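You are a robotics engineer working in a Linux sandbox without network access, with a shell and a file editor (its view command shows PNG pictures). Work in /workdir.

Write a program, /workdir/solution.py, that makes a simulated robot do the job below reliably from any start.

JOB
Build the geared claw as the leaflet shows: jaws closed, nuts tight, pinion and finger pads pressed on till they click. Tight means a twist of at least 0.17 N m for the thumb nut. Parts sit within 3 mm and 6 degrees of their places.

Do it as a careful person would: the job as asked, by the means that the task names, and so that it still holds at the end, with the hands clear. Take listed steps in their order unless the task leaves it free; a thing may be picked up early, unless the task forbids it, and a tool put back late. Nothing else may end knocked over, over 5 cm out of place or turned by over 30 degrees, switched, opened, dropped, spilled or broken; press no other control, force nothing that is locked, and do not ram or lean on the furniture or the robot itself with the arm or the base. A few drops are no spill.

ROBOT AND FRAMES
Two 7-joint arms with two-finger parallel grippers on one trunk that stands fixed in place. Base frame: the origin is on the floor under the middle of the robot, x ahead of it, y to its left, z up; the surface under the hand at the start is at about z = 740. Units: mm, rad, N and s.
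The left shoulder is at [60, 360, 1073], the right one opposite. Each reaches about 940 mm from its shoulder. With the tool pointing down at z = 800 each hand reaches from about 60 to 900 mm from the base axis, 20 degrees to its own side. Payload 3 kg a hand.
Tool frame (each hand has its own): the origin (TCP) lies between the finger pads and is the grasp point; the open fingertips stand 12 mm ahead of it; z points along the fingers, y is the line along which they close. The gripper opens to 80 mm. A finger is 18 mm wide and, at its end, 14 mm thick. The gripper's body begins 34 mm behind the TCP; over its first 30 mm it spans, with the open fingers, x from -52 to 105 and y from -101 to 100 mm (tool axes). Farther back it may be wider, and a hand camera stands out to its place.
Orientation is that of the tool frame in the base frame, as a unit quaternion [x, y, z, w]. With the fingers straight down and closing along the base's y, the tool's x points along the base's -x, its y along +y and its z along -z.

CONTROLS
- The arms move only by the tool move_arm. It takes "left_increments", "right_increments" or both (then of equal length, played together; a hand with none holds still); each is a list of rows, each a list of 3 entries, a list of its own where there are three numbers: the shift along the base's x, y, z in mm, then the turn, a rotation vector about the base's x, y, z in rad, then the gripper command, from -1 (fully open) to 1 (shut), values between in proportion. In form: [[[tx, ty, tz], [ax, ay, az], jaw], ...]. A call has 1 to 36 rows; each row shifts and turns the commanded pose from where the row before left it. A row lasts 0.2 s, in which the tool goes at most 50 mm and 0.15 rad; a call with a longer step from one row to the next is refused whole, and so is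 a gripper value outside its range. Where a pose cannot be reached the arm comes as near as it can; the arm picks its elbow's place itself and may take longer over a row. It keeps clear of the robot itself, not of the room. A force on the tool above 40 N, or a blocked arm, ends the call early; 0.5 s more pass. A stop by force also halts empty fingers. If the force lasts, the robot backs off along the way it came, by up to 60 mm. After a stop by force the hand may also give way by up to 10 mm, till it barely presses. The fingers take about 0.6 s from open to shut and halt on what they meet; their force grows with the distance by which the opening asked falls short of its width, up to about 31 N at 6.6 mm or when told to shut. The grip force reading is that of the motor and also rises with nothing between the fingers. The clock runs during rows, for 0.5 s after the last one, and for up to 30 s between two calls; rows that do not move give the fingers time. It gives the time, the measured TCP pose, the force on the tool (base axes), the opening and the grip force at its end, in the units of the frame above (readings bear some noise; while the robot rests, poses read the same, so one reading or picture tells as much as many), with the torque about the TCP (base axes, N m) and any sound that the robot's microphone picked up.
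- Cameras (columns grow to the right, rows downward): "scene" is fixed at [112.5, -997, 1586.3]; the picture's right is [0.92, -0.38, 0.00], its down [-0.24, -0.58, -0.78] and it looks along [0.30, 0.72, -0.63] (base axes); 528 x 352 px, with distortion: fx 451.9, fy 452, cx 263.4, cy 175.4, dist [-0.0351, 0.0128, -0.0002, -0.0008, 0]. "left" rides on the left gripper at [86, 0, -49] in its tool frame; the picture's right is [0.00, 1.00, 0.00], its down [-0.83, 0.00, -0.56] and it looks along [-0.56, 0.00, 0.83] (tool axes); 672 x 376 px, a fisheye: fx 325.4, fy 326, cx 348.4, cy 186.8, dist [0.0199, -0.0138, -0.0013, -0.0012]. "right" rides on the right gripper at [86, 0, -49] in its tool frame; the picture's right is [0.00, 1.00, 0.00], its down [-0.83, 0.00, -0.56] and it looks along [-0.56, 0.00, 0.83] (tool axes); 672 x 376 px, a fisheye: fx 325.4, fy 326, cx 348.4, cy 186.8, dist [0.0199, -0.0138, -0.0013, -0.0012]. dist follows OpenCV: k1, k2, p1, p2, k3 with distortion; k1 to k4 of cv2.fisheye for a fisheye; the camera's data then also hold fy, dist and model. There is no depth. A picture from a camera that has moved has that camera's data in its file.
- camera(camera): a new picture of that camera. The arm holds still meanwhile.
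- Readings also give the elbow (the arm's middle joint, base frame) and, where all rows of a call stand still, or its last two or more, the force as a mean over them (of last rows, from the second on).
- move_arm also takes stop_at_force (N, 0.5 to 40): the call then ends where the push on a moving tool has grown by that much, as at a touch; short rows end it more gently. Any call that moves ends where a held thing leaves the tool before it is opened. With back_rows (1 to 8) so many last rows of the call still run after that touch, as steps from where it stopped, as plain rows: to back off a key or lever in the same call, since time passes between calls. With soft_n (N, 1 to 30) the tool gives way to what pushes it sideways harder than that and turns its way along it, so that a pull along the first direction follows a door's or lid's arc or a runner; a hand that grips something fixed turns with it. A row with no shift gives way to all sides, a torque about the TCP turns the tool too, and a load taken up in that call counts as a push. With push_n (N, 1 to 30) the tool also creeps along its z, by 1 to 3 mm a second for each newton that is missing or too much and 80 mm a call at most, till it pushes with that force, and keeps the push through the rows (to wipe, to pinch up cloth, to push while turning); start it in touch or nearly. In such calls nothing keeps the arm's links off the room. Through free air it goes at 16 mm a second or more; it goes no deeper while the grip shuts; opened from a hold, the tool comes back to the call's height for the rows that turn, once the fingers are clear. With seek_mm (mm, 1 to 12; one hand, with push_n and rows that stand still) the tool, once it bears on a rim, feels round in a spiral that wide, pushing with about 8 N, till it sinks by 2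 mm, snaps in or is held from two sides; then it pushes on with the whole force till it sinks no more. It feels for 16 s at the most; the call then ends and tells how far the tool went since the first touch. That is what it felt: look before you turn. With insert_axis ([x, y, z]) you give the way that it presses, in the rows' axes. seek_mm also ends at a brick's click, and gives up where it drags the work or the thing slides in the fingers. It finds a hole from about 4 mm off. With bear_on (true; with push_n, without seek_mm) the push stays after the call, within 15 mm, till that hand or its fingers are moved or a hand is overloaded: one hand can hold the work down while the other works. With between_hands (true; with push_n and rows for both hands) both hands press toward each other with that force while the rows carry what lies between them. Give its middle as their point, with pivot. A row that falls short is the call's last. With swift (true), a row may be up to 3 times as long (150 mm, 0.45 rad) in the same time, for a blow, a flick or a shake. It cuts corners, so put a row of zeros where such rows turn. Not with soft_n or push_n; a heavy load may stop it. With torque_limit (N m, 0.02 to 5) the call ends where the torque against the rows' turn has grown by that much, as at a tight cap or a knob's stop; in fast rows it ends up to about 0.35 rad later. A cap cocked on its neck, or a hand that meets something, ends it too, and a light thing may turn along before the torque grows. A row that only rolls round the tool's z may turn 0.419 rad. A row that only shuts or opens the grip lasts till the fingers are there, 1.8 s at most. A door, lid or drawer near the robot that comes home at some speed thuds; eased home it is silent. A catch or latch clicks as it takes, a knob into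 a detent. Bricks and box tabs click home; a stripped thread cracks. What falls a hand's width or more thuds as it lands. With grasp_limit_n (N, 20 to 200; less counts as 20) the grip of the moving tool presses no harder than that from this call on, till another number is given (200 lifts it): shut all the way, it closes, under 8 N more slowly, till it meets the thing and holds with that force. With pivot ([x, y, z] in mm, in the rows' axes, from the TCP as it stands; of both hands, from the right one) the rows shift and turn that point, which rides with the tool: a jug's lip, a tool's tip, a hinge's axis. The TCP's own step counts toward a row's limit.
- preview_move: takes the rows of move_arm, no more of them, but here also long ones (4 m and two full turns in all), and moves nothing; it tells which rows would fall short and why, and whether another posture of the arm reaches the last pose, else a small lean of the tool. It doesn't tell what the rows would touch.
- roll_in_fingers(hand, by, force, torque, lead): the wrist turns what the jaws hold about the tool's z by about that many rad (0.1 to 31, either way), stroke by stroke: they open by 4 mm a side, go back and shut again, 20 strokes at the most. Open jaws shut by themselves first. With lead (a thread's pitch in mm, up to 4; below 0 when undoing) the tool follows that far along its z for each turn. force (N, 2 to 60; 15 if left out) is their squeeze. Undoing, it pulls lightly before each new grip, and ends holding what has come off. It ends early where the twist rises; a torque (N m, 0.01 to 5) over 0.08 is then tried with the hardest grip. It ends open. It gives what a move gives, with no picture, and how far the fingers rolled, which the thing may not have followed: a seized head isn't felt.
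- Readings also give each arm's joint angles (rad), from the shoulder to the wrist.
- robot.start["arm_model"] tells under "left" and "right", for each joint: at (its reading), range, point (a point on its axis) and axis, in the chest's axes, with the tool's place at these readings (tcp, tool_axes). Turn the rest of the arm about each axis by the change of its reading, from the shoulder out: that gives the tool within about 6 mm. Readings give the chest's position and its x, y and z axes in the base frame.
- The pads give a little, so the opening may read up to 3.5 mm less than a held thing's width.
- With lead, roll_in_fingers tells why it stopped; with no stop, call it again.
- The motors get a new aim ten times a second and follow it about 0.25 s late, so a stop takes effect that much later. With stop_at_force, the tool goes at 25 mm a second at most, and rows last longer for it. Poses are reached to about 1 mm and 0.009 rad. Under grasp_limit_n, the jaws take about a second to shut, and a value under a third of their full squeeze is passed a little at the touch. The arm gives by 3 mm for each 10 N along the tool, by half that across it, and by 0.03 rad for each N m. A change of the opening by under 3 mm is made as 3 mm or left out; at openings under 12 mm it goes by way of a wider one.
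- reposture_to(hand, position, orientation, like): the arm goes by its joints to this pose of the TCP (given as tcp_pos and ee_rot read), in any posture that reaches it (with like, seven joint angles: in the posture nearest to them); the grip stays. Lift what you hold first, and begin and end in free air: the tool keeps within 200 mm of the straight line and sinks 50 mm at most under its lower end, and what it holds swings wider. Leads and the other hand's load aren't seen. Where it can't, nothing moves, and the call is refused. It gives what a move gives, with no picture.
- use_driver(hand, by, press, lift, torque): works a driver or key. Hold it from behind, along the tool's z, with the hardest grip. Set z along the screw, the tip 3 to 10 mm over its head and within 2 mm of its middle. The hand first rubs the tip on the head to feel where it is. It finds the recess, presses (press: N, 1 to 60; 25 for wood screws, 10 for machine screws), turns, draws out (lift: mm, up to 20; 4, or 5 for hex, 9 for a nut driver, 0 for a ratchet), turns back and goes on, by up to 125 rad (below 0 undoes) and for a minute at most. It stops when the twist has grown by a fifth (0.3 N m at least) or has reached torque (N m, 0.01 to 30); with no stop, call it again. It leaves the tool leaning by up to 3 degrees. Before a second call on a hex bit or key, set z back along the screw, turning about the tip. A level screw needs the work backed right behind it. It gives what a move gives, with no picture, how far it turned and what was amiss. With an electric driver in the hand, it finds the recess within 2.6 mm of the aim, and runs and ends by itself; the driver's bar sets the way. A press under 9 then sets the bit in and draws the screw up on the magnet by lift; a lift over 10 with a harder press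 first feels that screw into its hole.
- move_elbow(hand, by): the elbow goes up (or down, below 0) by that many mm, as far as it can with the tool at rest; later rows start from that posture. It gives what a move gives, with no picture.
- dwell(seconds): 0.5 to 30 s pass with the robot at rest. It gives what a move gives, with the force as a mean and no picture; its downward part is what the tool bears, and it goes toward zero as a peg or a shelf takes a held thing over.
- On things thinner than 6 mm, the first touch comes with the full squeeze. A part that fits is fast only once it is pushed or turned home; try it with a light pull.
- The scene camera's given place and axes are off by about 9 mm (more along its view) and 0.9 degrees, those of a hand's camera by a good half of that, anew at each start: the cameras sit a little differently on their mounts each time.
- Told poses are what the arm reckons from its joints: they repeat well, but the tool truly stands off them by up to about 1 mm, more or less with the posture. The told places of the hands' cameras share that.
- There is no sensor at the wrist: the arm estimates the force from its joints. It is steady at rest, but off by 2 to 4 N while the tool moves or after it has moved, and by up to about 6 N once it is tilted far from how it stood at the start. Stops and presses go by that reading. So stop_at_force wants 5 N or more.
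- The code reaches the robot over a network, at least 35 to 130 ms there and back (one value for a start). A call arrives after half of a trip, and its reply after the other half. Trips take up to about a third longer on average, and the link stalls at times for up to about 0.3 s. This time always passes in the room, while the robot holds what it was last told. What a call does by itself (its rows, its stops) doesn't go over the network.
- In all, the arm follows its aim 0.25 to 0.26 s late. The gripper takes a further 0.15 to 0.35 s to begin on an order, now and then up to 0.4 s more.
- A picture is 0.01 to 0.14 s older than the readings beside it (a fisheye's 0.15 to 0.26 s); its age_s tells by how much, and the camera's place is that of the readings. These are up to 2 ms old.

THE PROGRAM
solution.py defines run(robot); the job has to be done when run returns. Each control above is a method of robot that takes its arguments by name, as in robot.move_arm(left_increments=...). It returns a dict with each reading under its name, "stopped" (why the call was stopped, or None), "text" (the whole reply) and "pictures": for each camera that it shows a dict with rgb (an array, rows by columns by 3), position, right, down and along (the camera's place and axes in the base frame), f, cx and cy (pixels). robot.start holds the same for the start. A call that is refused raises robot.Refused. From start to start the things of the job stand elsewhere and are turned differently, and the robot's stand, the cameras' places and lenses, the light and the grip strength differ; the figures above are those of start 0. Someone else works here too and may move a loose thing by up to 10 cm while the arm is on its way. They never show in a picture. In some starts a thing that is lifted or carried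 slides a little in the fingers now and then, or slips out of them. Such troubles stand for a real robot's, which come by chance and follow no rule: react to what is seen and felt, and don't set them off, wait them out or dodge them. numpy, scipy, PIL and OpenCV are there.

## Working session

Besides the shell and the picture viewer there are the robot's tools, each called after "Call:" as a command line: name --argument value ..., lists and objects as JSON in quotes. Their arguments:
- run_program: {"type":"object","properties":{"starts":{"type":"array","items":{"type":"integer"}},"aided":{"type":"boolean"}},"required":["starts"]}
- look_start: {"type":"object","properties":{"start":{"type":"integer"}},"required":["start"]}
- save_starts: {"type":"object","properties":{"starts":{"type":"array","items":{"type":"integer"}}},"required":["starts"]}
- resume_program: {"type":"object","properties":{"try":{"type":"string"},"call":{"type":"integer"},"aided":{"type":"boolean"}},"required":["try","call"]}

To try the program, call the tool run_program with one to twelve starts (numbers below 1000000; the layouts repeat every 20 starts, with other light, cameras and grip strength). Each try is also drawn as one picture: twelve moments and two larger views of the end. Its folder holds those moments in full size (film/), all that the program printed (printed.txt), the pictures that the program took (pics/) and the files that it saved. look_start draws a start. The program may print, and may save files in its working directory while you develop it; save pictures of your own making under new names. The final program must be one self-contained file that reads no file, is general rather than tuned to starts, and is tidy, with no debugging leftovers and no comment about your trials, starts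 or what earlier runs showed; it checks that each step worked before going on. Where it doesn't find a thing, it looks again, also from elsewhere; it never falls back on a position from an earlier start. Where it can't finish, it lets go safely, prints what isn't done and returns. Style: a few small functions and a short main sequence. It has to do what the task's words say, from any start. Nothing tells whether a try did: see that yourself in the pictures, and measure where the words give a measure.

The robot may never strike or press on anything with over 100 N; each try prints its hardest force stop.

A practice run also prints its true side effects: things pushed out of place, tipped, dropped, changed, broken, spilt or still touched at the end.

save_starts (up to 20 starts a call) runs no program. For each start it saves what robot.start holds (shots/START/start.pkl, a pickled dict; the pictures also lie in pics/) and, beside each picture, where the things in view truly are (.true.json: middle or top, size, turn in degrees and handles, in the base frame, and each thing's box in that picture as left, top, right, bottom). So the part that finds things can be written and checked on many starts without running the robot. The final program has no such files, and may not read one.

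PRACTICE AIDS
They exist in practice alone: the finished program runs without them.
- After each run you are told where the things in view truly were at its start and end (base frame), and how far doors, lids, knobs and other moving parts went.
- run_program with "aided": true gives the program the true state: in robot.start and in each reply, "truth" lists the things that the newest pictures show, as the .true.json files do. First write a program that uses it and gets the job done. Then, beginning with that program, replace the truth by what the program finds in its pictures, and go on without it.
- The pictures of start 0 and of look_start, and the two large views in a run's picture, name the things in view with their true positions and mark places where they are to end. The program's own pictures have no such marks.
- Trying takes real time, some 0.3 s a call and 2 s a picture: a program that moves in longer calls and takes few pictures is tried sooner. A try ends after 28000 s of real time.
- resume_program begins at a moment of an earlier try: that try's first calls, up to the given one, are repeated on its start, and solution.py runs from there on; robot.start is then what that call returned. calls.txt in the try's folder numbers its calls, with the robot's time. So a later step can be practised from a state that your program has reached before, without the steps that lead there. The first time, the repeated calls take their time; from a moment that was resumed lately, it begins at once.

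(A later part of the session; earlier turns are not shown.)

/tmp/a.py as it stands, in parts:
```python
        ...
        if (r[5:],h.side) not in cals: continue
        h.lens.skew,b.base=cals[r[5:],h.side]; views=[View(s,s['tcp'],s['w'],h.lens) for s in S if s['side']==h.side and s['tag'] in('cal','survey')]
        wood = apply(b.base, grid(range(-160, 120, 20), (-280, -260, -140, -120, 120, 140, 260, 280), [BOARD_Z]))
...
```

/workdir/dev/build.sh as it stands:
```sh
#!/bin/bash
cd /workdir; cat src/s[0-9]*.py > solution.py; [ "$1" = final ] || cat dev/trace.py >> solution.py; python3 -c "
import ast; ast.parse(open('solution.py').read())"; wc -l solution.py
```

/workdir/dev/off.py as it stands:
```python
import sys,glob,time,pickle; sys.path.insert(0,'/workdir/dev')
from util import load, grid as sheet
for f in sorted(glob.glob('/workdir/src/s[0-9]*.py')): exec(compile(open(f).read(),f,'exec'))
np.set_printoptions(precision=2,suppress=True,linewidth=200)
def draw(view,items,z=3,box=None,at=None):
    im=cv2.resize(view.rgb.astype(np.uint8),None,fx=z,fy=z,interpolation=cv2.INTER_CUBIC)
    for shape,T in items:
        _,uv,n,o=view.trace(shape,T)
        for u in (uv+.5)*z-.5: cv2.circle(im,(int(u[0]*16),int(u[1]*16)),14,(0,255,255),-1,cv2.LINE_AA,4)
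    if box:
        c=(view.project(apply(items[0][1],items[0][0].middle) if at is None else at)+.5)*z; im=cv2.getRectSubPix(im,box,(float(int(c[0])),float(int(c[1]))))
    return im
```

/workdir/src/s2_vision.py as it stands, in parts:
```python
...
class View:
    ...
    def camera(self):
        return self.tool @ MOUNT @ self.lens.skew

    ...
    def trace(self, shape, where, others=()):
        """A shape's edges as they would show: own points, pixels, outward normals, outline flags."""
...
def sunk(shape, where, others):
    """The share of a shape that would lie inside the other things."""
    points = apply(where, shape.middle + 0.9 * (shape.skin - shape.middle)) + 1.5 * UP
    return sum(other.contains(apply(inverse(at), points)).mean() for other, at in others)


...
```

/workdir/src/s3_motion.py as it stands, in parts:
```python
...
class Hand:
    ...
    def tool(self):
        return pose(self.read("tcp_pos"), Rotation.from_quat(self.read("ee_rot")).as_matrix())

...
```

```bash
cd /workdir; sed -i 's/h.lens.skew,b.base=cals\[r\[5:\],h.side\];/h.lens.skew,b.base=cals[r[5:],h.side]; b.board=b.base;/' /tmp/a.py; sed -i 's/shape.middle)) + 1.5 \* UP/shape.middle)) + 2.5 * UP/' src/s2_vision.py; (OMP_NUM_THREADS=1 python3 /tmp/a.py 31 23 22 & OMP_NUM_THREADS=1 python3 /tmp/a.py 30 34 39; wait); dev/build.sh
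```

```text
30 base [  5.28  -2.09 -11.5 ] -0.1 0.77 leaf [-24.    -8.11 -12.43] 0.0 1.4
  leaf [-30.96  -6.07  -0.62] 0.0 27.0 5.3
    ser:0.52 bri:0.73 red:0.64 spa:0.81 gre:0.58 spa:0.80 pin:0.60 thu:0.77 fin:0.68 thu:0.67 fin:0.72 | false [('spa', 0.03)] 38
34 base [6.22 0.45 5.07] -0.0 0.77 leaf [-19.57 -54.11   3.84] -0.5 1.4
  leaf [-31.14  -0.74  -0.91] 0.2 27.0 4.4
    ser:0.42 bri:0.72 red:0.62 spa:0.82 gre:0.65 spa:0.64!!2mm,t55>44 pin:0.57 thu:0.62 fin:0.66 thu:0.76 fin:0.76 | false [('spa', -0.24)] 42
39 base [-2.67 -0.12 -8.49] -0.2 0.75 leaf [-30.96 -12.29  -9.27] -0.2 1.3
  leaf [-28.92  -6.72  -1.15] 0.5 27.0 4.2
    ser:0.57 bri:0.71 red:0.65 spa:0.82 gre:0.56 spa:0.80 pin:0.58 thu:0.46!!11mm,t90>93 fin:0.70 thu:0.76 fin:0.75 | false [('spa', -0.2)] 30
22 base [ 1.52  0.91 -4.17] -0.0 0.79 leaf [-27.15   1.4   -5.33] 1.2 1.5
  leaf [-32.84   2.74  -1.52] -0.2 27.0 5.3
    ser:0.48 bri:0.73 red:0.52 spa:0.78 gre:0.61 spa:0.74 pin:0.56 thu:0.30 fin:0.70 thu:0.76 fin:0.69 | false [('pin', -0.96), ('pin', -1.5), ('spa', -0.19)] 65
23 base [ 2.71  0.1  -3.45] 0.1 0.69 leaf [-29.22  -3.    -4.42] -0.8 1.5
  leaf [-30.45  -1.95  -1.2 ] 0.0 27.0 4.5
    ser:0.50 bri:0.70 red:0.64 spa:0.83 gre:0.56 spa:0.77 pin:0.53 thu:0.44!!12mm,t90>93 fin:0.74 thu:0.71 fin:0.71 | false [('bri', -0.75), ('spa', -0.11)] 50
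31 base [-4.39 -4.36  2.56] 0.0 0.73 leaf [-33.29  -2.65   0.6 ] 0.2 1.4
  leaf [-30.02   0.89  -0.31] 0.2 27.0 5.0
    ser:0.65 bri:0.67 red:0.64 spa:0.55!!8mm,t90>48 gre:0.59 spa:0.79 pin:0.55 thu:0.77 fin:0.76 thu:0.78 fin:0.76 | false [('spa', 0.2)] 33
1363 solution.py
```

Call:
run_program --starts '[0,1,6,7]' --aided true

```text
start 0: the program ran to its end; ended at 734 s after 248 calls; force stops 0; side effects: none; picture: runs/011_start0/film.png
truly, at the start (base frame, mm): micro servo middle [508.0, 9.0, 770.0], turned 103.0 degrees; bridge plate middle [355.0, -340.0, 765.0], turned -90.0 degrees; red jaw middle [496.0, 70.0, 771.0], turned -90.0 degrees; nylon spacer middle [305.0, 36.0, 759.0], turned -141.0 degrees; green jaw middle [496.0, -310.0, 771.0], turned -90.0 degrees; nylon spacer middle [354.0, 170.0, 759.0], turned -56.0 degrees; white pinion middle [540.0, -230.0, 764.0], turned -90.0 degrees; thumb nut middle [264.0, -208.0, 746.0], turned 109.0 degrees; finger pad middle [429.0, 17.0, 761.0], turned -142.0 degrees; thumb nut middle [311.0, -100.0, 760.0], turned 11.0 degrees; finger pad middle [390.0, -5.0, 761.0], turned 90.0 degrees; orange t-shirt middle [912.0, 301.0, 1085.0], its own corners (two of the hem, then the upper outer ends) [[885.0, 343.0, 1051.0], [922.0, 304.0, 1051.0], [888.0, 192.0, 1051.0], [878.0, 270.0, 1051.0]], the middle of its top edge [897.0, 279.0, 1120.0], 16% lying open; claw base middle [470.0, -120.0, 786.0], turned -90.0 degrees; claw project board middle [440.0, -120.0, 751.0], turned -90.0 degrees; geared claw leaflet middle [775.0, -108.0, 873.0], turned -73.0 degrees
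truly, at the end (base frame, mm): micro servo middle [532.0, -102.0, 778.0], turned -90.0 degrees; bridge plate middle [355.0, -340.0, 765.0], turned -90.0 degrees; red jaw middle [496.0, 70.0, 771.0], turned -90.0 degrees; nylon spacer middle [305.0, 36.0, 759.0], turned -141.0 degrees; green jaw middle [496.0, -310.0, 771.0], turned -90.0 degrees; nylon spacer middle [354.0, 170.0, 759.0], turned -56.0 degrees; white pinion middle [540.0, -230.0, 764.0], turned -90.0 degrees; thumb nut middle [264.0, -208.0, 746.0], turned 109.0 degrees; finger pad middle [429.0, 17.0, 761.0], turned -142.0 degrees; thumb nut middle [311.0, -100.0, 760.0], turned 11.0 degrees; finger pad middle [390.0, -5.0, 761.0], turned 90.0 degrees
left spacer: the spacer is not where it was
left spacer: the spacer is not where it was
left spacer: the spacer is not where it was
left spacer: the spacer is not where it was
left spacer: the spacer is not where it was
left spacer: the spacer is not where it was
Not finished: the left spacer could not be fitted. Not fitted: left spacer, right spacer, red jaw, green jaw, bridge, left thumb nut, right thumb nut, pinion, red finger pad, green finger pad.

start 1: the program ran to its end; ended at 197 s after 80 calls; force stops 0; side effects: none; picture: runs/011_start1/film.png
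truly, at the start (base frame, mm): micro servo middle [675.0, 138.0, 770.0], turned -19.0 degrees; bridge plate middle [455.0, -190.0, 765.0], turned -90.0 degrees; red jaw middle [596.0, 220.0, 771.0], turned -90.0 degrees; nylon spacer middle [512.0, 256.0, 759.0], turned 175.0 degrees; green jaw middle [596.0, -160.0, 771.0], turned -90.0 degrees; nylon spacer middle [381.0, -23.0, 759.0], turned 0.0 degrees; white pinion middle [444.0, 62.0, 764.0], turned 36.0 degrees; thumb nut middle [690.0, -155.0, 760.0], turned -144.0 degrees; finger pad middle [545.0, 166.0, 761.0], turned 108.0 degrees; thumb nut middle [698.0, -107.0, 760.0], turned 29.0 degrees; finger pad middle [499.0, 134.0, 761.0], turned -2.0 degrees; claw base middle [570.0, 30.0, 786.0], turned -90.0 degrees; claw project board middle [540.0, 30.0, 751.0], turned -90.0 degrees; orange t-shirt middle [1012.0, 452.0, 1085.0], its own corners (two of the hem, then the upper outer ends) [[985.0, 493.0, 1051.0], [1022.0, 454.0, 1051.0], [988.0, 342.0, 1051.0], [978.0, 420.0, 1051.0]], the middle of its top edge [997.0, 429.0, 1120.0], 16% lying open; geared claw leaflet middle [869.0, 63.0, 873.0], turned -87.0 degrees; purple t-shirt middle [1018.0, -300.0, 1085.0], its own corners (two of the hem, then the upper outer ends) [[1069.0, -311.0, 1052.0], [1063.0, -274.0, 1051.0], [991.0, -241.0, 1051.0], [1024.0, -411.0, 1057.0]], the middle of its top edge [970.0, -313.0, 1051.0], 17% lying open
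truly, at the end (base frame, mm): micro servo middle [630.0, 50.0, 778.0], turned -90.0 degrees; bridge plate middle [455.0, -190.0, 765.0], turned -90.0 degrees; red jaw middle [596.0, 220.0, 771.0], turned -90.0 degrees; nylon spacer middle [588.0, 55.0, 783.0], turned 175.0 degrees; green jaw middle [596.0, -160.0, 771.0], turned -90.0 degrees; nylon spacer middle [381.0, -23.0, 759.0], turned 0.0 degrees; white pinion middle [444.0, 62.0, 764.0], turned 36.0 degrees; thumb nut middle [690.0, -155.0, 760.0], turned -144.0 degrees; finger pad middle [545.0, 166.0, 761.0], turned 108.0 degrees; thumb nut middle [698.0, -107.0, 760.0], turned 29.0 degrees; finger pad middle [499.0, 134.0, 761.0], turned -2.0 degrees; claw base middle [569.0, 31.0, 786.0], turned -90.0 degrees; claw project board middle [540.0, 30.0, 751.0], turned -90.0 degrees; geared claw leaflet middle [869.0, 63.0, 873.0], turned -87.0 degrees
, (1.5, 1.5, 0.5, 0, 0, 1), bench.around(middle)[2:], reaches=(5, 3, 2))
                 ~~~^^^^^^^^^^^^^^^^^^^^^^^^^^^^^^^^^^^^^^^^^^^^^^^^^^^^^^^^^^^^^^^^^^^^^^^^^^^^^^^^^^^^^^^^^^^^
  File "solution.py", line 413, in fit
    values, lens, seat = np.zeros(loose.sum()), views[0].lens, views[0].lens.skew
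                                                ~~~~~^^^
IndexError: list index out of range

start 6: the program ran to its end; ended at 806 s after 258 calls; force stops 0; side effects: none; picture: runs/011_start6/film.png
truly, at the start (base frame, mm): micro servo middle [580.0, -164.0, 770.0], turned 73.0 degrees; bridge plate middle [355.0, -340.0, 765.0], turned -90.0 degrees; red jaw middle [496.0, 70.0, 771.0], turned -90.0 degrees; nylon spacer middle [576.0, 130.0, 759.0], turned -168.0 degrees; green jaw middle [496.0, -310.0, 771.0], turned -90.0 degrees; nylon spacer middle [405.0, 165.0, 759.0], turned 0.0 degrees; white pinion middle [334.0, -183.0, 764.0], turned 153.0 degrees; thumb nut middle [268.0, -66.0, 746.0], turned 159.0 degrees; finger pad middle [444.0, -15.0, 761.0], turned -5.0 degrees; thumb nut middle [425.0, -246.0, 760.0], turned -103.0 degrees; finger pad middle [536.0, -5.0, 761.0], turned -73.0 degrees; claw base middle [470.0, -120.0, 786.0], turned -90.0 degrees; claw project board middle [440.0, -120.0, 751.0], turned -90.0 degrees; geared claw leaflet middle [762.0, -167.0, 873.0], turned -92.0 degrees
truly, at the end (base frame, mm): micro servo middle [578.0, -164.0, 770.0], turned 73.0 degrees; bridge plate middle [355.0, -340.0, 765.0], turned -90.0 degrees; red jaw middle [496.0, 70.0, 771.0], turned -90.0 degrees; nylon spacer middle [576.0, 130.0, 759.0], turned -168.0 degrees; green jaw middle [496.0, -310.0, 771.0], turned -90.0 degrees; nylon spacer middle [405.0, 165.0, 759.0], turned 0.0 degrees; white pinion middle [334.0, -183.0, 764.0], turned 153.0 degrees; thumb nut middle [268.0, -66.0, 746.0], turned 159.0 degrees; finger pad middle [444.0, -15.0, 761.0], turned -5.0 degrees; thumb nut middle [425.0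, -246.0, 760.0], turned -103.0 degrees; finger pad middle [536.0, -5.0, 761.0], turned -73.0 degrees
servo: the fingers met something beside the servo
servo: the fingers met something beside the servo
servo: the fingers met something beside the servo
servo: the fingers met something beside the servo
servo: the fingers met something beside the servo
servo: the fingers met something beside the servo
Not finished: the servo could not be fitted. Not fitted: servo, left spacer, right spacer, red jaw, green jaw, bridge, left thumb nut, right thumb nut, pinion, red finger pad, green finger pad.

start 7: the program ran to its end; ended at 713 s after 232 calls; force stops 0; side effects: none; picture: runs/011_start7/film.png
truly, at the start (base frame, mm): micro servo middle [584.0, 46.0, 770.0], turned -26.0 degrees; bridge plate middle [355.0, -290.0, 765.0], turned -90.0 degrees; red jaw middle [496.0, 120.0, 771.0], turned -90.0 degrees; nylon spacer middle [315.0, 101.0, 759.0], turned -82.0 degrees; green jaw middle [496.0, -260.0, 771.0], turned -90.0 degrees; nylon spacer middle [290.0, -59.0, 759.0], turned -28.0 degrees; white pinion middle [540.0, -180.0, 764.0], turned -90.0 degrees; thumb nut middle [347.0, -183.0, 760.0], turned 68.0 degrees; finger pad middle [576.0, -34.0, 761.0], turned -107.0 degrees; thumb nut middle [330.0, 59.0, 760.0], turned -140.0 degrees; finger pad middle [427.0, 28.0, 761.0], turned -162.0 degrees; claw base middle [470.0, -70.0, 786.0], turned -90.0 degrees; claw project board middle [440.0, -70.0, 751.0], turned -90.0 degrees; geared claw leaflet middle [774.0, -44.0, 873.0], turned -83.0 degrees; orange t-shirt middle [912.0, 351.0, 1085.0], its own corners (two of the hem, then the upper outer ends) [[885.0, 393.0, 1051.0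], [922.0, 354.0, 1051.0], [888.0, 242.0, 1051.0], [878.0, 320.0, 1051.0]], the middle of its top edge [897.0, 329.0, 1120.0], 16% lying open
truly, at the end (base frame, mm): micro servo middle [531.0, -50.0, 778.0], turned -90.0 degrees; bridge plate middle [355.0, -290.0, 765.0], turned -90.0 degrees; red jaw middle [496.0, 120.0, 771.0], turned -90.0 degrees; nylon spacer middle [315.0, 101.0, 759.0], turned -82.0 degrees; green jaw middle [496.0, -260.0, 771.0], turned -90.0 degrees; nylon spacer middle [290.0, -59.0, 759.0], turned -28.0 degrees; white pinion middle [540.0, -180.0, 764.0], turned -90.0 degrees; thumb nut middle [347.0, -183.0, 760.0], turned 68.0 degrees; finger pad middle [576.0, -34.0, 761.0], turned -107.0 degrees; thumb nut middle [330.0, 59.0, 760.0], turned -140.0 degrees; finger pad middle [427.0, 28.0, 761.0], turned -162.0 degrees
left spacer: the spacer is not where it was
left spacer: the spacer is not where it was
left spacer: the spacer is not where it was
left spacer: the spacer is not where it was
left spacer: the spacer is not where it was
left spacer: the spacer is not where it was
Not finished: the left spacer could not be fitted. Not fitted: left spacer, right spacer, red jaw, green jaw, bridge, left thumb nut, right thumb nut, pinion, red finger pad, green finger pad.
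```

```bash
cd /workdir; for s in 0 1 6; do echo "--- $s"; head -50 runs/011_start$s/trace.txt | cut -c1-420; done
```

```text
--- 0
[2]   #1 move_arm r {} [419.6, -540.2, 1079.8] F [-0.2, 1.1, -0.9] w 79.9 right joints allow a turn about the tool's z of: [2.618, -4.014]
[4]   #2 move_arm l {} [419.3, 540.3, 1079.6] F [-0.7, -1.4, 1.1] w 79.9 left joints allow a turn about the tool's z of: [4.014, -2.618]
[7]   #3 move_arm r {} [460.4, -59.1, 1089.8] F [-0.4, -0.4, -0.1] w 79.9 right joints allow a turn about the tool's z of: [1.396, -4.189]
[7] find_base (472.1,-117.5,770.0|y0.6,l0.0) leaflet(684.1,-137.5,732.0|y17.2,l27.0) cpu2
[11]   #5 move_arm r {} [460.4, -59.5, 1089.8] F [-0.2, -0.4, -0.1] w 79.9 right joints allow a turn about the tool's z of: [1.396, -4.189]
[13]   #6 move_arm r {} [438.2, -117.0, 898.9] F [-0.8, 0.5, -0.6] w 79.9 right joints allow a turn about the tool's z of: [1.396, -4.189]
[16]   #8 move_arm r {} [503.7, -118.0, 885.0] F [-0.2, 1.6, -0.1] w 79.9 right joints allow a turn about the tool's z of: [1.745, -4.712]
[22]   #10 move_arm r {} [472.1, -83.7, 874.2] F [-0.3, 1.0, -0.1] w 79.9 right joints allow a turn about the tool's z of: [2.618, -3.491]
[27]   #12 move_arm r {} [472.3, -181.7, 870.6] F [-0.6, 0.9, 0.6] w 79.9 right joints allow a turn about the tool's z of: [3.84, -3.142]
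[31]   #14 move_arm r {} [489.8, -128.0, 879.0] F [-0.4, 0.3, 0.0] w 79.9 right joints allow a turn about the tool's z of: [4.189, -2.269]
[35]   #16 move_arm r {} [562.1, -201.4, 927.2] F [-0.6, 1.1, -0.2] w 79.9 right joints allow a turn about the tool's z of: [3.316, -2.967]
[40]   #18 move_arm r {} [459.4, -308.0, 969.8] F [0.5, 1.5, -1.2] w 79.9 right joints allow a turn about the tool's z of: [2.618, -3.84]
[43]   #20 move_arm r {} [372.9, -357.6, 985.4] F [0.7, 1.5, -0.4] w 79.9 right joints allow a turn about the tool's z of: [3.142, -4.712]
[46]   #22 move_arm r {} [352.9, -177.8, 985.2] F [0.3, 0.6, -0.6] w 79.9 right joints allow a turn about the tool's z of: [2.443, -4.014]
[46] calibrate right 9 (470.0,-120.2,778.3|y-0.1,l0.0) [-2.17  1.92 -7.98] m0.75 cpu5
[50]   #24 move_arm l {} [419.5, 540.0, 1079.7] F [-1.0, -1.6, -1.4] w 79.9 left joints allow a turn about the tool's z of: [4.014, -2.618]
[54]   #25 move_arm r {} [419.5, -540.4, 1079.1] F [0.3, 1.8, -1.4] w 79.9 right joints allow a turn about the tool's z of: [3.491, -4.014]
[59]   #26 move_arm l {} [436.2, -120.0, 907.3] F [-2.2, -0.9, 0.1] w 79.9 left joints allow a turn about the tool's z of: [5.236, -1.047]
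[62]   #28 move_arm l {} [501.0, -120.1, 894.0] F [-0.1, -2.3, -0.8] w 79.9 left joints allow a turn about the tool's z of: [4.887, -1.396]
[68]   #30 move_arm l {} [470.5, -152.5, 882.2] F [-1.5, -0.1, -1.2] w 79.9 left joints allow a turn about the tool's z of: [3.491, -2.618]
[72]   #32 move_arm l {} [469.5, -55.6, 879.2] F [0.5, -0.5, -0.5] w 79.9 left joints allow a turn about the tool's z of: [3.491, -3.491]
[76]   #34 move_arm l {} [488.3, -109.6, 886.4] F [-2.5, 0.1, -0.4] w 79.9 left joints allow a turn about the tool's z of: [2.443, -4.363]
[80]   #36 move_arm l {} [560.0, -36.4, 936.1] F [-1.0, -2.5, 0.4] w 79.9 left joints allow a turn about the tool's z of: [3.316, -2.967]
[84]   #38 move_arm l {} [458.3, 69.4, 978.8] F [-1.3, -1.1, -0.9] w 79.9 left joints allow a turn about the tool's z of: [4.189, -1.396]
[87]   #40 move_arm l {} [371.0, 119.6, 992.9] F [-1.4, -1.7, -0.3] w 79.9 left joints allow a turn about the tool's z of: [4.014, -1.745]
[91]   #42 move_arm l {} [351.0, -60.7, 994.3] F [-1.0, -1.1, 0.4] w 79.9 left joints allow a turn about the tool's z of: [5.236, -1.222]
[91] calibrate left 9 (470.1,-119.9,778.0|y0.1,l0.0) [ 1.92 -2.12 -1.71] m0.73 cpu6
[91] survey red(529.5,69.6,762.4|y-0.0,l0.0) gre(529.3,-310.5,762.5|y0.0,l0.0) ser(507.6,9.3,753.7|y-167.1,l0.0) pin(539.4,-230.3,754.2|y30.0,l0.0) bri(354.7,-333.4,762.4|y-0.1,l0.0) thu(310.7,-99.9,754.1|y0.0,l0.0) thu(263.4,-208.3,740.4|y-0.0,l0.0) spa(304.4,36.2,754.7|y-0.0,l0.0) spa(353.2,169.8,755.0|y-0.0,l0.0) fin(389.5,-4.9,754.0|y0.0,l0.0) fin(428.4,17.2,754.0|y-0.0,l0.0) leaflet(684.1,-143.9,740.0|y18.0,l27.
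[91] ===== servo 0 call 43
[126]   #44 move_arm l {} [493.8, -43.6, 865.2] F [-1.7, -1.9, -0.7] w 79.9 left joints allow a turn about the tool's z of: [3.142, -3.84]
[131]   #46 move_arm l {} [464.9, 21.3, 865.3] F [-1.7, -1.5, 0.1] w 79.9 left joints allow a turn about the tool's z of: [4.712, -1.571]
[131] examine 2 views (507.8,9.0,753.2|y-167.6,l0.0) q0.60 cpu2
[131] make_plan left seats=False pick(507.8,9.0,780.2|[-78.  -0.   0.]) e0.08 place(369.9,80.0,781.0|[-160.    0.    0.]) e0.59 grip[0. 0. 4.] lean>0 cpu1
[138]   #49 move_arm l {} [508.3, 8.3, 812.6] F [-0.2, -1.9, 0.9] w 21.3 left joints allow a turn about the tool's z of: [3.665, -3.491]
[140]   #51 move_arm l {'stop_at_force': 7} [507.9, 9.5, 781.3] F [-2.3, -0.3, 0.6] w 21.3 left joints allow a turn about the tool's z of: [3.665, -3.491]
[142]   #52 move_arm l {} [508.0, 9.3, 781.1] F [-1.9, -0.5, 0.5] w 11.8 left joints allow a turn about the tool's z of: [3.665, -3.491]
[144]   #53 move_arm l {} [507.7, 9.4, 865.0] F [-1.3, -0.9, -0.6] w 11.8 left joints allow a turn about the tool's z of: [3.665, -3.491]
[144] pick_up refit [ 0.16 -0.06  0.6 ] w11.8 held[-0.54  0.   27.46] cpu0
[148]   #54 move_arm l {} [369.8, 79.6, 796.6] F [-1.0, -1.1, 0.2] w 11.8 left joints allow a turn about the tool's z of: [2.443, -4.887]
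[150]   #55 move_arm l {'stop_at_force': 7} [371.3, 80.0, 781.1] F [-1.4, -1.1, 0.7] w 11.8 left joints allow a turn about the tool's z of: [2.443, -4.887]
[152]   #56 move_arm l {} [371.2, 80.0, 781.2] F [-1.4, -1.1, 0.8] w 21.7 left joints allow a turn about the tool's z of: [2.443, -4.887]
[154]   #57 move_arm l {} [371.1, 80.0, 865.3] F [-1.5, -0.7, -0.8] w 21.7 left joints allow a turn about the tool's z of: [2.443, -4.014]
[159]   #58 move_arm l {} [396.9, 327.1, 981.0] F [-2.0, -1.2, -0.2] w 79.5 left joints allow a turn about the tool's z of: [3.316, -3.142] | the left forearm leant on something, up to 31 N | stops so far: 1 | stopped in row 16 (left hand): the arm was blocked; the commanded pose is now the measured one
[164]   #59 reposture_to l {} [420.0, 539.9, 1079.8] F [-1.8, -1.2, -0.9] w 79.5 stops so far: 1
[168]   #60 move_arm l {} [409.6, 41.0, 864.5] F [-1.3, 0.2, -1.5] w 79.5 left joints allow a turn about the tool's z of: [4.363, -2.094] | stops so far: 1
[173]   #62 move_arm l {} [410.6, 102.0, 865.4] F [-2.8, -0.7, 0.3] w 79.5 left joints allow a turn about the tool's z of: [2.443, -4.014] | stops so far: 1
[173] examine 2 views (371.1,80.3,753.4|y110.3,l0.0) q0.65 cpu2
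[173]   preview right hand would fall short: row 8, 9, 10, 11, 12, 13, 14, 15, 16, 17 (row 8: the arm would meet the other arm; short by 25.0 mm and 0.14 rad; another posture of the arm 
[173] make_plan left seats=True pick(371.1,80.3,783.4|[20. -0.  0.]) e0.74 place(531.0,-100.9,792.0|[-90.  -0.   0.]) e0.44 grip[0. 0. 7.] lean>0 cpu0
[182]   #66 move_arm l {} [371.4, 82.0, 816.4] F [-1.9, -0.6, -0.5] w 21.1 left joints allow a turn about the tool's z of: [5.585, -0.873] | stops so far: 1
--- 1
[2]   #1 move_arm r {} [418.8, -540.8, 1079.6] F [1.3, 1.4, 1.1] w 80.0 right joints allow a turn about the tool's z of: [2.618, -4.014]
[5]   #2 move_arm l {} [420.8, 540.3, 1080.5] F [1.5, -1.2, 1.4] w 80.0 left joints allow a turn about the tool's z of: [4.014, -2.618]
[8]   #3 move_arm r {} [460.1, -59.9, 1089.4] F [1.6, 0.4, -0.3] w 80.0 right joints allow a turn about the tool's z of: [1.396, -4.189]
[8] find_base (570.3,32.6,767.0|y0.1,l0.0) leaflet(784.3,-31.4,729.0|y2.2,l27.0) cpu2
[11]   #5 move_arm r {} [460.1, -60.0, 1089.4] F [1.6, 0.5, -0.3] w 80.0 right joints allow a turn about the tool's z of: [1.396, -4.189]
[14]   #6 move_arm r {} [535.4, 32.3, 896.4] F [0.6, 2.0, 1.0] w 80.0 right joints allow a turn about the tool's z of: [1.396, -4.887]
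[17]   #8 move_arm r {} [602.1, 32.7, 881.8] F [2.2, 1.7, 0.5] w 80.0 right joints allow a turn about the tool's z of: [1.571, -4.538]
[23]   #10 move_arm r {} [570.7, 65.1, 872.5] F [0.6, 0.8, 0.6] w 80.0 right joints allow a turn about the tool's z of: [2.793, -3.316]
[27]   #12 move_arm r {} [570.7, -31.6, 867.9] F [0.2, 1.8, 0.3] w 80.0 right joints allow a turn about the tool's z of: [3.665, -3.142]
[32]   #14 move_arm r {} [587.8, 22.1, 875.4] F [0.9, 0.7, 0.7] w 80.0 right joints allow a turn about the tool's z of: [4.538, -2.269]
[36]   #16 move_arm r {} [660.8, -51.3, 924.8] F [0.4, 0.4, 0.6] w 80.0 right joints allow a turn about the tool's z of: [3.142, -2.967]
[41]   #18 move_arm r {} [557.5, -158.1, 966.9] F [0.8, 1.8, 0.6] w 80.0 right joints allow a turn about the tool's z of: [1.571, -4.712]
[44]   #20 move_arm r {} [471.1, -207.1, 982.1] F [1.5, 0.6, 1.1] w 80.0 right joints allow a turn about the tool's z of: [1.745, -3.84]
[47]   #22 move_arm r {} [451.0, -27.8, 982.4] F [0.7, 2.7, 0.7] w 80.0 right joints allow a turn about the tool's z of: [1.396, -5.061]
[47] calibrate right 9 (570.3,30.2,777.9|y0.0,l0.0) [-0.7   2.17 -8.24] m0.73 cpu5
[51]   #24 move_arm l {} [419.8, 540.1, 1079.9] F [0.7, -1.1, 2.0] w 80.0 left joints allow a turn about the tool's z of: [4.014, -2.618]
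[56]   #25 move_arm r {} [420.2, -539.6, 1080.1] F [1.1, 1.7, 0.9] w 80.0 right joints allow a turn about the tool's z of: [3.491, -4.014]
[60]   #26 move_arm l {} [536.0, 30.1, 906.6] F [0.9, -1.8, 2.4] w 80.0 left joints allow a turn about the tool's z of: [4.887, -1.396]
[63]   #28 move_arm l {} [602.4, 29.7, 893.4] F [0.8, -2.1, 1.6] w 80.0 left joints allow a turn about the tool's z of: [4.538, -1.745]
[69]   #30 move_arm l {} [569.9, -2.2, 883.2] F [0.9, -1.5, 3.8] w 80.0 left joints allow a turn about the tool's z of: [3.316, -2.793]
[73]   #32 move_arm l {} [569.9, 94.9, 877.9] F [1.3, -2.7, 3.0] w 80.0 left joints allow a turn about the tool's z of: [3.142, -3.665]
[77]   #34 move_arm l {} [588.1, 40.8, 886.1] F [0.8, -1.1, 1.4] w 80.0 left joints allow a turn about the tool's z of: [2.094, -4.712]
[81]   #36 move_arm l {} [659.8, 114.6, 935.7] F [1.5, -2.5, 1.2] w 80.0 left joints allow a turn about the tool's z of: [2.967, -3.316]
[86]   #38 move_arm l {} [558.4, 219.7, 977.4] F [2.9, -2.8, 1.3] w 80.0 left joints allow a turn about the tool's z of: [3.84, -1.745]
[89]   #40 move_arm l {} [471.7, 270.5, 993.2] F [1.2, -0.8, 1.9] w 80.0 left joints allow a turn about the tool's z of: [3.665, -1.92]
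[93]   #42 move_arm l {} [450.6, 89.9, 993.0] F [-0.5, -0.4, 0.9] w 80.0 left joints allow a turn about the tool's z of: [4.014, -1.571]
[93] calibrate left 9 (569.3,30.0,778.0|y0.1,l0.0) [-3.44 -4.79 -4.07] m0.70 cpu5
[93] survey red(628.3,220.0,762.0|y-0.1,l0.0) gre(629.9,-160.1,761.6|y0.1,l0.0) ser(673.8,137.9,753.9|y71.2,l0.0) pin(442.9,61.9,754.3|y6.3,l0.0) bri(455.1,-190.0,761.7|y-0.1,l0.0) thu(697.9,-107.1,754.2|y-0.0,l0.0) thu(689.5,-155.7,752.9|y0.0,l0.0) spa(380.8,-23.0,754.2|y-0.0,l0.0) spa(510.5,255.9,754.6|y-0.0,l0.0) fin(543.5,166.1,753.9|y-0.0,l0.0) fin(497.8,133.8,754.1|y0.0,l0.0) leaflet(771.3,50.0,740.0|y3.8,l27.0
[93] ===== servo 0 call 43
[129]   #44 move_arm l {} [646.2, 89.5, 865.2] F [0.8, -0.5, 1.1] w 80.0 left joints allow a turn about the tool's z of: [2.618, -4.189]
[133]   #46 move_arm l {} [634.8, 160.9, 865.1] F [1.6, -2.2, 1.0] w 80.0 left joints allow a turn about the tool's z of: [4.014, -2.793]
[133] examine 2 views (674.0,137.8,753.6|y71.3,l0.0) q0.67 cpu2
[133] make_plan left seats=True pick(674.0,137.8,783.6|[-19.   0.   0.]) e0.42 place(630.2,49.0,792.0|[-90.  -0.   0.]) e0.40 grip[0. 0. 7.] lean>0 cpu0
[138]   #49 move_arm l {} [674.4, 137.6, 815.4] F [0.3, -2.0, -0.6] w 20.8 left joints allow a turn about the tool's z of: [4.189, -2.618]
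[141]   #51 move_arm l {'stop_at_force': 7} [674.6, 137.7, 784.2] F [0.3, -1.2, 2.2] w 20.8 left joints allow a turn about the tool's z of: [4.189, -2.618]
[142]   #52 move_arm l {} [674.5, 137.8, 783.7] F [1.2, -0.9, 1.7] w 11.6 left joints allow a turn about the tool's z of: [4.189, -2.618]
[144]   #53 move_arm l {} [674.5, 138.0, 865.5] F [-0.1, -1.2, 0.2] w 11.6 left joints allow a turn about the tool's z of: [4.189, -2.618]
[144] pick_up refit [-0.09 -0.   -0.14] w11.6 held[ 0.71  0.   30.72] cpu0
[148]   #54 move_arm l {} [630.0, 47.5, 820.1] F [1.3, -1.3, 2.2] w 9.6 left joints allow a turn about the tool's z of: [3.142, -3.665]
[148] check_load d[-0.25  0.36  3.6 ] rot[-0.36 -1.27  0.12] m0.59 cpu0
[148] follow_claw (569.4,29.6,778.4|y0.2,l0.0) cpu0
[150]   #56 move_arm l {} [630.3, 47.5, 816.5] F [0.8, -1.4, 1.3] w 9.6 left joints allow a turn about the tool's z of: [3.142, -3.665]
[150]   goal (630.1,47.5,796.7|[-90.   1.  -0.]) at (630.3,47.5,816.5|[-90.   1.  -0.])
[152]   #57 move_arm l {'stop_at_force': 7} [630.2, 47.6, 796.7] F [0.9, -1.1, 4.5] w 9.6 left joints allow a turn about the tool's z of: [3.142, -3.665]
[153]   #58 move_arm l {} [630.1, 47.8, 795.7] F [1.7, -1.2, 1.6] w 19.6 left joints allow a turn about the tool's z of: [3.142, -3.665]
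[155]   #59 move_arm l {} [629.9, 48.1, 865.1] F [0.7, -1.3, 1.2] w 19.6 left joints allow a turn about the tool's z of: [3.142, -3.665]
[159]   #60 move_arm l {} [589.1, 7.3, 865.3] F [1.2, -1.9, 1.5] w 80.0 left joints allow a turn about the tool's z of: [2.443, -4.363]
[164]   #62 move_arm l {} [608.8, 69.3, 865.9] F [2.5, -2.4, 0.9] w 80.0 left joints allow a turn about the tool's z of: [4.014, -2.967]
[164] follow_claw (569.2,30.0,777.9|y0.1,l0.0) cpu0
[164] misfit 1.07 cpu0
--- 6
[3]   #1 move_arm r {} [420.0, -538.7, 1079.9] F [-0.8, -1.9, -0.7] w 80.0 right joints allow a turn about the tool's z of: [2.618, -4.014]
[6]   #2 move_arm l {} [420.7, 539.5, 1080.2] F [-1.2, 1.0, 0.1] w 80.0 left joints allow a turn about the tool's z of: [4.014, -2.618]
[10]   #3 move_arm r {} [459.1, -61.3, 1089.8] F [0.3, -1.4, -1.6] w 80.0 right joints allow a turn about the tool's z of: [1.571, -4.189]
[10] find_base (465.6,-123.8,771.7|y0.4,l0.0) leaflet(661.6,-171.8,733.7|y0.0,l27.0) cpu1
[13]   #5 move_arm r {} [459.2, -61.2, 1089.7] F [0.6, -1.4, -1.7] w 80.0 right joints allow a turn about the tool's z of: [1.571, -4.189]
[16]   #6 move_arm r {} [431.6, -123.7, 901.2] F [0.5, 0.9, 1.2] w 80.0 right joints allow a turn about the tool's z of: [1.396, -4.189]
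[19]   #8 move_arm r {} [497.1, -123.9, 886.4] F [-0.3, 0.2, -0.2] w 80.0 right joints allow a turn about the tool's z of: [1.745, -4.712]
[25]   #10 move_arm r {} [466.0, -91.5, 877.7] F [0.6, -2.4, 0.5] w 80.0 right joints allow a turn about the tool's z of: [2.618, -3.491]
[29]   #12 move_arm r {} [465.8, -188.5, 872.0] F [0.9, -1.1, -0.9] w 80.0 right joints allow a turn about the tool's z of: [3.84, -1.745]
[34]   #14 move_arm r {} [482.9, -134.2, 880.3] F [0.2, -0.5, -1.2] w 80.0 right joints allow a turn about the tool's z of: [4.189, -2.269]
[38]   #16 move_arm r {} [556.1, -207.5, 929.9] F [-0.7, -0.2, -0.4] w 80.0 right joints allow a turn about the tool's z of: [3.316, -2.443]
[43]   #18 move_arm r {} [452.6, -315.0, 970.3] F [1.4, 0.3, -1.2] w 80.0 right joints allow a turn about the tool's z of: [2.793, -3.84]
[46]   #20 move_arm r {} [367.0, -363.4, 987.9] F [1.0, 0.6, 0.2] w 80.0 right joints allow a turn about the tool's z of: [3.142, -4.712]
[50]   #22 move_arm r {} [346.7, -184.1, 986.4] F [-0.3, -0.1, 1.2] w 80.0 right joints allow a turn about the tool's z of: [2.618, -4.014]
[50] calibrate right 9 (470.2,-120.4,777.5|y-0.0,l0.0) [ 2.69  3.23 -3.37] m0.73 cpu5
[54]   #24 move_arm l {} [419.9, 540.2, 1080.1] F [0.3, 0.6, -0.1] w 80.0 left joints allow a turn about the tool's z of: [4.014, -2.618]
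[58]   #25 move_arm r {} [419.3, -539.7, 1079.7] F [0.9, -1.1, -2.6] w 80.0 right joints allow a turn about the tool's z of: [3.491, -4.014]
[63]   #26 move_arm l {} [434.9, -119.7, 906.1] F [0.5, 1.8, -0.3] w 80.0 left joints allow a turn about the tool's z of: [5.061, -1.222]
[66]   #28 move_arm l {} [501.8, -119.9, 893.0] F [-0.7, 1.0, -0.8] w 80.0 left joints allow a turn about the tool's z of: [4.887, -1.396]
[72]   #30 move_arm l {} [470.6, -153.9, 882.2] F [-0.2, -1.0, -0.2] w 80.0 left joints allow a turn about the tool's z of: [3.491, -2.618]
[76]   #32 move_arm l {} [470.3, -56.1, 878.3] F [-0.7, 2.2, -0.2] w 80.0 left joints allow a turn about the tool's z of: [3.491, -3.491]
[80]   #34 move_arm l {} [488.3, -109.7, 885.5] F [-0.8, 2.0, -0.4] w 80.0 left joints allow a turn about the tool's z of: [2.443, -4.363]
[84]   #36 move_arm l {} [560.2, -36.3, 936.0] F [-1.1, 0.3, -0.5] w 80.0 left joints allow a turn about the tool's z of: [3.316, -2.967]
[89]   #38 move_arm l {} [457.4, 69.6, 975.5] F [0.9, -0.3, 0.3] w 80.0 left joints allow a turn about the tool's z of: [4.189, -1.396]
[92]   #40 move_arm l {} [371.1, 119.7, 993.6] F [-0.8, 1.0, -1.0] w 80.0 left joints allow a turn about the tool's z of: [4.014, -1.745]
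[96]   #42 move_arm l {} [350.8, -60.7, 992.8] F [-1.7, 0.2, -1.1] w 80.0 left joints allow a turn about the tool's z of: [5.236, -1.222]
[96] calibrate left 9 (470.3,-120.2,778.3|y0.1,l0.0) [ -1.75  -2.83 -11.01] m0.74 cpu5
[96] survey red(529.5,69.8,762.5|y0.0,l0.0) gre(529.6,-310.5,761.5|y0.1,l0.0) ser(580.2,-164.2,753.7|y162.6,l0.0) pin(333.7,-183.5,753.5|y2.8,l0.0) bri(355.1,-339.9,762.5|y-0.0,l0.0) thu(424.7,-246.5,753.2|y-0.0,l0.0) thu(267.6,-66.3,740.0|y-0.0,l0.0) spa(404.6,164.6,755.2|y-0.0,l0.0) spa(575.4,129.8,755.2|y-0.0,l0.0) fin(443.8,-15.2,754.2|y0.0,l0.0) fin(535.8,-5.1,754.4|y-0.0,l0.0) leaflet(664.3,-168.2,740.3|y-2.2,l
[96] ===== servo 0 call 43
[131]   #44 move_arm l {} [419.9, 540.0, 1079.2] F [-0.4, 0.5, -0.7] w 80.0 left joints allow a turn about the tool's z of: [4.014, -2.618]
[135]   #45 move_arm r {} [580.1, -109.5, 865.2] F [0.3, -0.2, -0.8] w 80.0 right joints allow a turn about the tool's z of: [3.84, -3.142]
[140]   #47 move_arm r {} [536.3, -164.2, 865.4] F [2.5, 0.9, 0.5] w 80.0 right joints allow a turn about the tool's z of: [1.745, -4.712]
[140] examine 2 views (579.8,-164.4,752.7|y163.0,l0.0) q0.65 cpu2
[140] make_plan right seats=False pick(579.8,-164.4,768.7|[163.   0.   0.]) e0.67 place(350.1,19.7,770.3|[60. -0.  0.]) e0.34 grip[-0.  0. -7.] lean>0 cpu2
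[151]   #50 move_arm r {} [580.0, -164.3, 800.8] F [0.7, -0.4, 0.9] w 31.6 right joints allow a turn about the tool's z of: [5.236, -1.92]
[153]   #52 move_arm r {'stop_at_force': 7} [580.3, -164.5, 783.9] F [1.1, 0.1, 2.8] w 31.6 right joints allow a turn about the tool's z of: [5.236, -1.92] | stopped in row 7 (right hand): the force on the tool changed by as much as was asked; the commanded pose now lies on the row's line, as far along as the tool got
[154]   #53 move_arm r {'stop_at_force': 7} [579.9, -164.6, 783.8] F [1.8, -1.2, 0.4] w 31.6 right joints allow a turn about the tool's z of: [5.236, -1.92] | stopped in row 3 (right hand): the force on the tool changed by as much as was asked; the commanded pose now lies on the row's line, as far along as the tool got
[154] TROUBLE the fingers met something beside the servo
[156]   #54 move_arm r {} [578.8, -164.5, 865.5] F [0.9, -1.7, -0.6] w 31.6 right joints allow a turn about the tool's z of: [5.236, -1.745]
[158]   #55 move_arm l {} [419.9, 540.0, 1079.3] F [0.1, 0.5, -0.1] w 80.0 left joints allow a turn about the tool's z of: [4.014, -2.618]
[160]   #56 move_arm r {} [578.8, -164.5, 865.5] F [0.9, -1.8, -0.6] w 80.0 right joints allow a turn about the tool's z of: [5.236, -1.745]
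[161]   #57 move_arm l {} [419.9, 540.0, 1079.3] F [0.1, 0.5, -0.1] w 80.0 left joints allow a turn about the tool's z of: [4.014, -2.618]
[168]   #58 move_arm r {} [436.2, -120.1, 906.9] F [2.3, 0.3, -0.9] w 80.0 right joints allow a turn about the tool's z of: [1.396, -4.189]
[172]   #60 move_arm r {} [559.7, -204.9, 937.0] F [0.4, 0.4, 0.8] w 80.0 right joints allow a turn about the tool's z of: [3.316, -2.443]
[177]   #62 move_arm r {} [457.7, -309.9, 977.9] F [1.1, -0.1, -0.9] w 80.0 right joints allow a turn about the tool's z of: [2.618, -3.84]
[180]   #64 move_arm r {} [371.6, -360.8, 993.9] F [0.4, -1.1, 0.7] w 80.0 right joints allow a turn about the tool's z of: [3.142, -4.712]
[184]   #66 move_arm r {} [351.2, -180.4, 993.8] F [1.2, -0.5, -0.5] w 80.0 right joints allow a turn about the tool's z of: [2.618, -4.014]
[188]   #68 move_arm r {} [419.4, -539.9, 1080.2] F [0.9, 0.1, -0.3] w 80.0 right joints allow a turn about the tool's z of: [3.491, -4.014]
[193]   #69 move_arm l {} [436.3, -120.2, 906.7] F [-0.9, -0.1, -0.6] w 80.0 left joints allow a turn about the tool's z of: [5.236, -1.047]
[198]   #71 move_arm l {} [559.8, -35.5, 936.8] F [-1.7, 0.8, -0.5] w 80.0 left joints allow a turn about the tool's z of: [3.316, -2.967]
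```

```bash
cd /workdir; cat > dev/tr.sh <<'E'
#!/bin/bash
# compact trace: tr.sh run_start [from] [to]
sed -E 's/(left|right) joints allow a turn about the tool.s z of: \[[^]]*\]//; s/(\| )?stops so far: [0-9]+//; s/the force on the tool changed by as much as was asked; the commanded.*/FORCE/; s/ \((left|right) hand\)//; s/ cpu[0-9]$//; s/[ |]+$//; s/stop_at_force/saf/; s/move_arm //; s/, /,/g; s/  +/ /g' /workdir/runs/$1/trace.txt | grep -vE '#[0-9]+ [lr] \{\} \[[^]]*\] F \[[^]]*\] w [0-9.]+$' | grep -vE "\{'saf': 7\} \[[^]]*\] F \[[^]]*\] w [0-9.]+$" | awk -v a=${2:-0} -v b=${3:-99999} '{t=substr($1,2)+0; if(t>=a&&t<=b)print}' | cut -c1-${W:-250}
E
chmod +x dev/tr.sh; dev/tr.sh 011_start0 170 330; echo; dev/tr.sh 011_start1 164; cat runs/011_start0/calls.txt | sed -n 55,60p | cut -c1-300
```

```text
[173] examine 2 views (371.1,80.3,753.4|y110.3,l0.0) q0.65
[173] preview right hand would fall short: row 8,9,10,11,12,13,14,15,16,17 (row 8: the arm would meet the other arm; short by 25.0 mm and 0.14 rad; another posture of the arm
[173] make_plan left seats=True pick(371.1,80.3,783.4|[20. -0. 0.]) e0.74 place(531.0,-100.9,792.0|[-90. -0. 0.]) e0.44 grip[0. 0. 7.] lean>0
[188] pick_up refit [-0.15 0.42 1.09] w11.3 held[-0.37 0. 29.96]
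[193] check_load d[0.21 0.07 0.21] rot[ 0. -0.37 0.01] m0.51
[193] follow_claw (470.5,-120.0,778.4|y0.1,l0.0)
[195] goal (531.3,-100.9,792.6|[-90. 0. 0.]) at (531.2,-100.6,813.0|[-90. -0. 0.])
[197] #74 l {'saf': 7} [531.9,-101.1,792.9] F [-1.8,-2.1,1.5] w 11.3 | stopped in row 8: FORCE
[210] follow_claw (470.5,-120.5,778.0|y-0.1,l0.0)
[210] misfit 1.68
[210] ===== left spacer 0 call 80
[210] TROUBLE the spacer is not where it was
[261] #103 l {} [443.8,248.4,1017.7] F [-0.5,-0.6,0.9] w 79.9 | the left forearm leant on something,up to 65 N | hardest press of base,trunk or arm so far: 45 N | stopped in row 8: the arm was blocked (forearm on something out
[266] #104 reposture_to l {} [419.6,540.2,1080.3] F [-1.6,-0.7,0.4] w 79.9 hardest press of base,trunk or arm so far: 45 N
[270] #105 l {} [371.8,118.8,993.1] F [-1.7,-0.4,-0.2] w 79.9 | hardest press of base,trunk or arm so far: 45 N
[274] #107 l {} [351.2,-60.3,993.4] F [0.3,0.2,0.9] w 79.9 | hardest press of base,trunk or arm so far: 45 N
[274] survey red(529.1,70.1,762.3|y-0.1,l0.0) gre(529.0,-310.4,762.6|y0.0,l0.0) pin(539.4,-230.4,754.6|y179.9,l0.0) bri(354.6,-340.4,762.2|y0.6,l0.0) thu(310.7,-99.9,754.1|y0.0,l0.0) thu(263.6,-208.4,740.6|y0.0,l0.0) spa(304.5,35.9,754.9|y-0.0,l0.0) 
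[274] ===== left spacer 1 call 108
[274] TROUBLE the spacer is not where it was
[300] #109 r {} [419.9,-539.9,1080.3] F [-1.1,1.1,-0.7] w 79.9 | hardest press of base,trunk or arm so far: 45 N
[301] #110 l {} [351.2,-60.3,993.5] F [0.2,0.4,1.1] w 79.9 | hardest press of base,trunk or arm so far: 45 N
[303] #111 r {} [419.9,-539.9,1080.3] F [-1.1,1.0,-0.7] w 79.9 | hardest press of base,trunk or arm so far: 45 N
[304] #112 l {} [351.2,-60.3,993.5] F [0.2,0.4,1.0] w 79.9 | hardest press of base,trunk or arm so far: 45 N
[309] #113 l {} [420.4,541.0,1080.2] F [-1.6,-0.1,0.1] w 79.9 | hardest press of base,trunk or arm so far: 45 N
[312] #114 r {} [435.7,-120.8,907.6] F [0.6,0.5,-0.7] w 79.9 | hardest press of base,trunk or arm so far: 45 N
[317] #116 r {} [560.4,-205.2,936.0] F [-1.1,2.2,-1.9] w 79.9 | hardest press of base,trunk or arm so far: 45 N
[321] #118 r {} [457.8,-310.0,977.3] F [1.4,1.0,0.2] w 79.9 | hardest press of base,trunk or arm so far: 45 N
[324] #120 r {} [372.1,-360.6,993.8] F [0.5,1.3,-1.7] w 79.9 | hardest press of base,trunk or arm so far: 45 N
[328] #122 r {} [350.6,-180.2,993.4] F [0.7,-0.2,-1.8] w 79.9 | hardest press of base,trunk or arm so far: 45 N

[164] follow_claw (569.2,30.0,777.9|y0.1,l0.0)
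[164] misfit 1.07
[164] ===== left spacer 0 call 63
[172] examine 2 views (510.8,255.7,753.8|y0.0,l0.0) q0.80
[172] make_plan left seats=True pick(510.8,255.7,767.3|[-105. -0. -0.]) e0.40 place(587.8,54.0,791.4|[-105. -0. 0.]) e0.24 grip[-0. 0. 8.5] lean>0
[184] pick_up refit [ 0.27 -0.04 -0.04] w20.8 held[-0.03 0. 14. ]
[186] check_load d[-0.39 0.06 -0.3 ] rot[ 0. -0.07 -0. ] m0.74
[186] follow_claw (569.4,30.1,778.1|y0.1,l0.0) ser(60.8,19.0,-16.0|y-0.5,l0.0)
[188] goal (588.0,54.5,791.8|[-105. 0. -0.]) at (587.8,54.3,835.4|[-105. 0. -0.])
[191] #77 l {'saf': 7} [589.2,54.4,812.0] F [1.8,-1.9,2.6] w 20.8 | stopped in row 11: FORCE
[197] Traceback (most recent call last):
[197] cpu 56.09926679
55 150.2 s move_arm
56 151.7 s move_arm
57 153.7 s move_arm
58 159.1 s move_arm
59 163.7 s reposture_to
60 167.9 s move_arm
```

View /workdir/runs/011_start0/film.png

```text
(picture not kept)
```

```bash
cd /workdir; grep -h "leant" runs/011_*/trace.txt | cut -c1-460; grep -B6 "#103 " runs/011_start0/trace.txt | cut -c1-200; ls runs/011_start0 runs/011_start0/film; cat runs/011_start0/printed.txt | head
```

```text
[159]   #58 move_arm l {} [396.9, 327.1, 981.0] F [-2.0, -1.2, -0.2] w 79.5 left joints allow a turn about the tool's z of: [3.316, -3.142] | the left forearm leant on something, up to 31 N | stops so far: 1 | stopped in row 16 (left hand): the arm was blocked; the commanded pose is now the measured one
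[261]   #103 move_arm l {} [443.8, 248.4, 1017.7] F [-0.5, -0.6, 0.9] w 79.9 left joints allow a turn about the tool's z of: [4.887, -1.571] | the left forearm leant on something, up to 65 N | hardest press of base, trunk or arm so far: 45 N | stops so far: 2 | stopped in row 8 (left hand): the arm was blocked (forearm on something out
[523]   #185 move_arm l {} [443.6, 255.4, 1018.4] F [-2.2, -1.9, 0.6] w 79.9 left joints allow a turn about the tool's z of: [4.887, -1.571] | the left forearm leant on something, up to 51 N | hardest press of base, trunk or arm so far: 49 N | stops so far: 3 | stopped in row 8 (left hand): the arm was blocked (forearm on something out
[236]   #92 move_arm r {} [371.7, -361.6, 994.2] F [0.1, 0.9, -1.9] w 79.9 right joints allow a turn about the tool's z of: [3.142, -3.665] | stops so far: 1
[240]   #94 move_arm r {} [351.6, -179.6, 993.6] F [0.3, 0.7, -1.7] w 79.9 right joints allow a turn about the tool's z of: [2.618, -4.014] | stops so far: 1
[243]   #96 move_arm r {} [419.7, -540.3, 1078.8] F [0.4, 1.5, -0.2] w 79.9 right joints allow a turn about the tool's z of: [3.491, -4.014] | stops so far: 1
[248]   #97 move_arm l {} [437.0, -120.0, 907.0] F [-1.8, -1.9, 0.4] w 79.9 left joints allow a turn about the tool's z of: [5.236, -0.873] | stops so far: 1
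[253]   #99 move_arm l {} [560.7, -37.6, 935.7] F [-0.3, -0.6, 0.9] w 79.9 left joints allow a turn about the tool's z of: [3.316, -2.793] | stops so far: 1
[257]   #101 move_arm l {} [457.8, 69.6, 978.1] F [-1.0, -0.7, -0.7] w 79.9 left joints allow a turn about the tool's z of: [5.061, -1.396] | stops so far: 1
[261]   #103 move_arm l {} [443.8, 248.4, 1017.7] F [-0.5, -0.6, 0.9] w 79.9 left joints allow a turn about the tool's z of: [4.887, -1.571] | the left forearm leant on something, up to 65 N | hardest
runs/011_start0:
calls.txt
film
film.png
pics
printed.txt
shots.pkl
solution.py
trace.txt

runs/011_start0/film:
00_0s.png
01_31s.png
02_54s.png
03_84s.png
04_142s.png
05_168s.png
06_220s.png
07_266s.png
08_383s.png
09_502s.png
10_595s.png
11_734s.png
left spacer: the spacer is not where it was
left spacer: the spacer is not where it was
left spacer: the spacer is not where it was
left spacer: the spacer is not where it was
left spacer: the spacer is not where it was
left spacer: the spacer is not where it was
Not finished: the left spacer could not be fitted. Not fitted: left spacer, right spacer, red jaw, green jaw, bridge, left thumb nut, right thumb nut, pinion, red finger pad, green finger pad.
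```

```bash
cd /workdir; cat > solution.py <<'E'
import numpy as np
def run(robot):
    def show(r): print(r['left_tcp_pos'], r['left_joint angles'], r['left_elbow'], r['text'].split('\n')[-1][:300])
    show(robot.start)
    p=np.array(robot.start['left_tcp_pos']); g=np.array([420,540,1080.])
    for k in range(8):
        r=robot.move_arm(left_increments=[[((g-p)/20).tolist(),[0,0,0],-1]]*2); show(r)
        if r['stopped']: break
    robot.camera(camera='scene')
E
```

```text
(no output)
```

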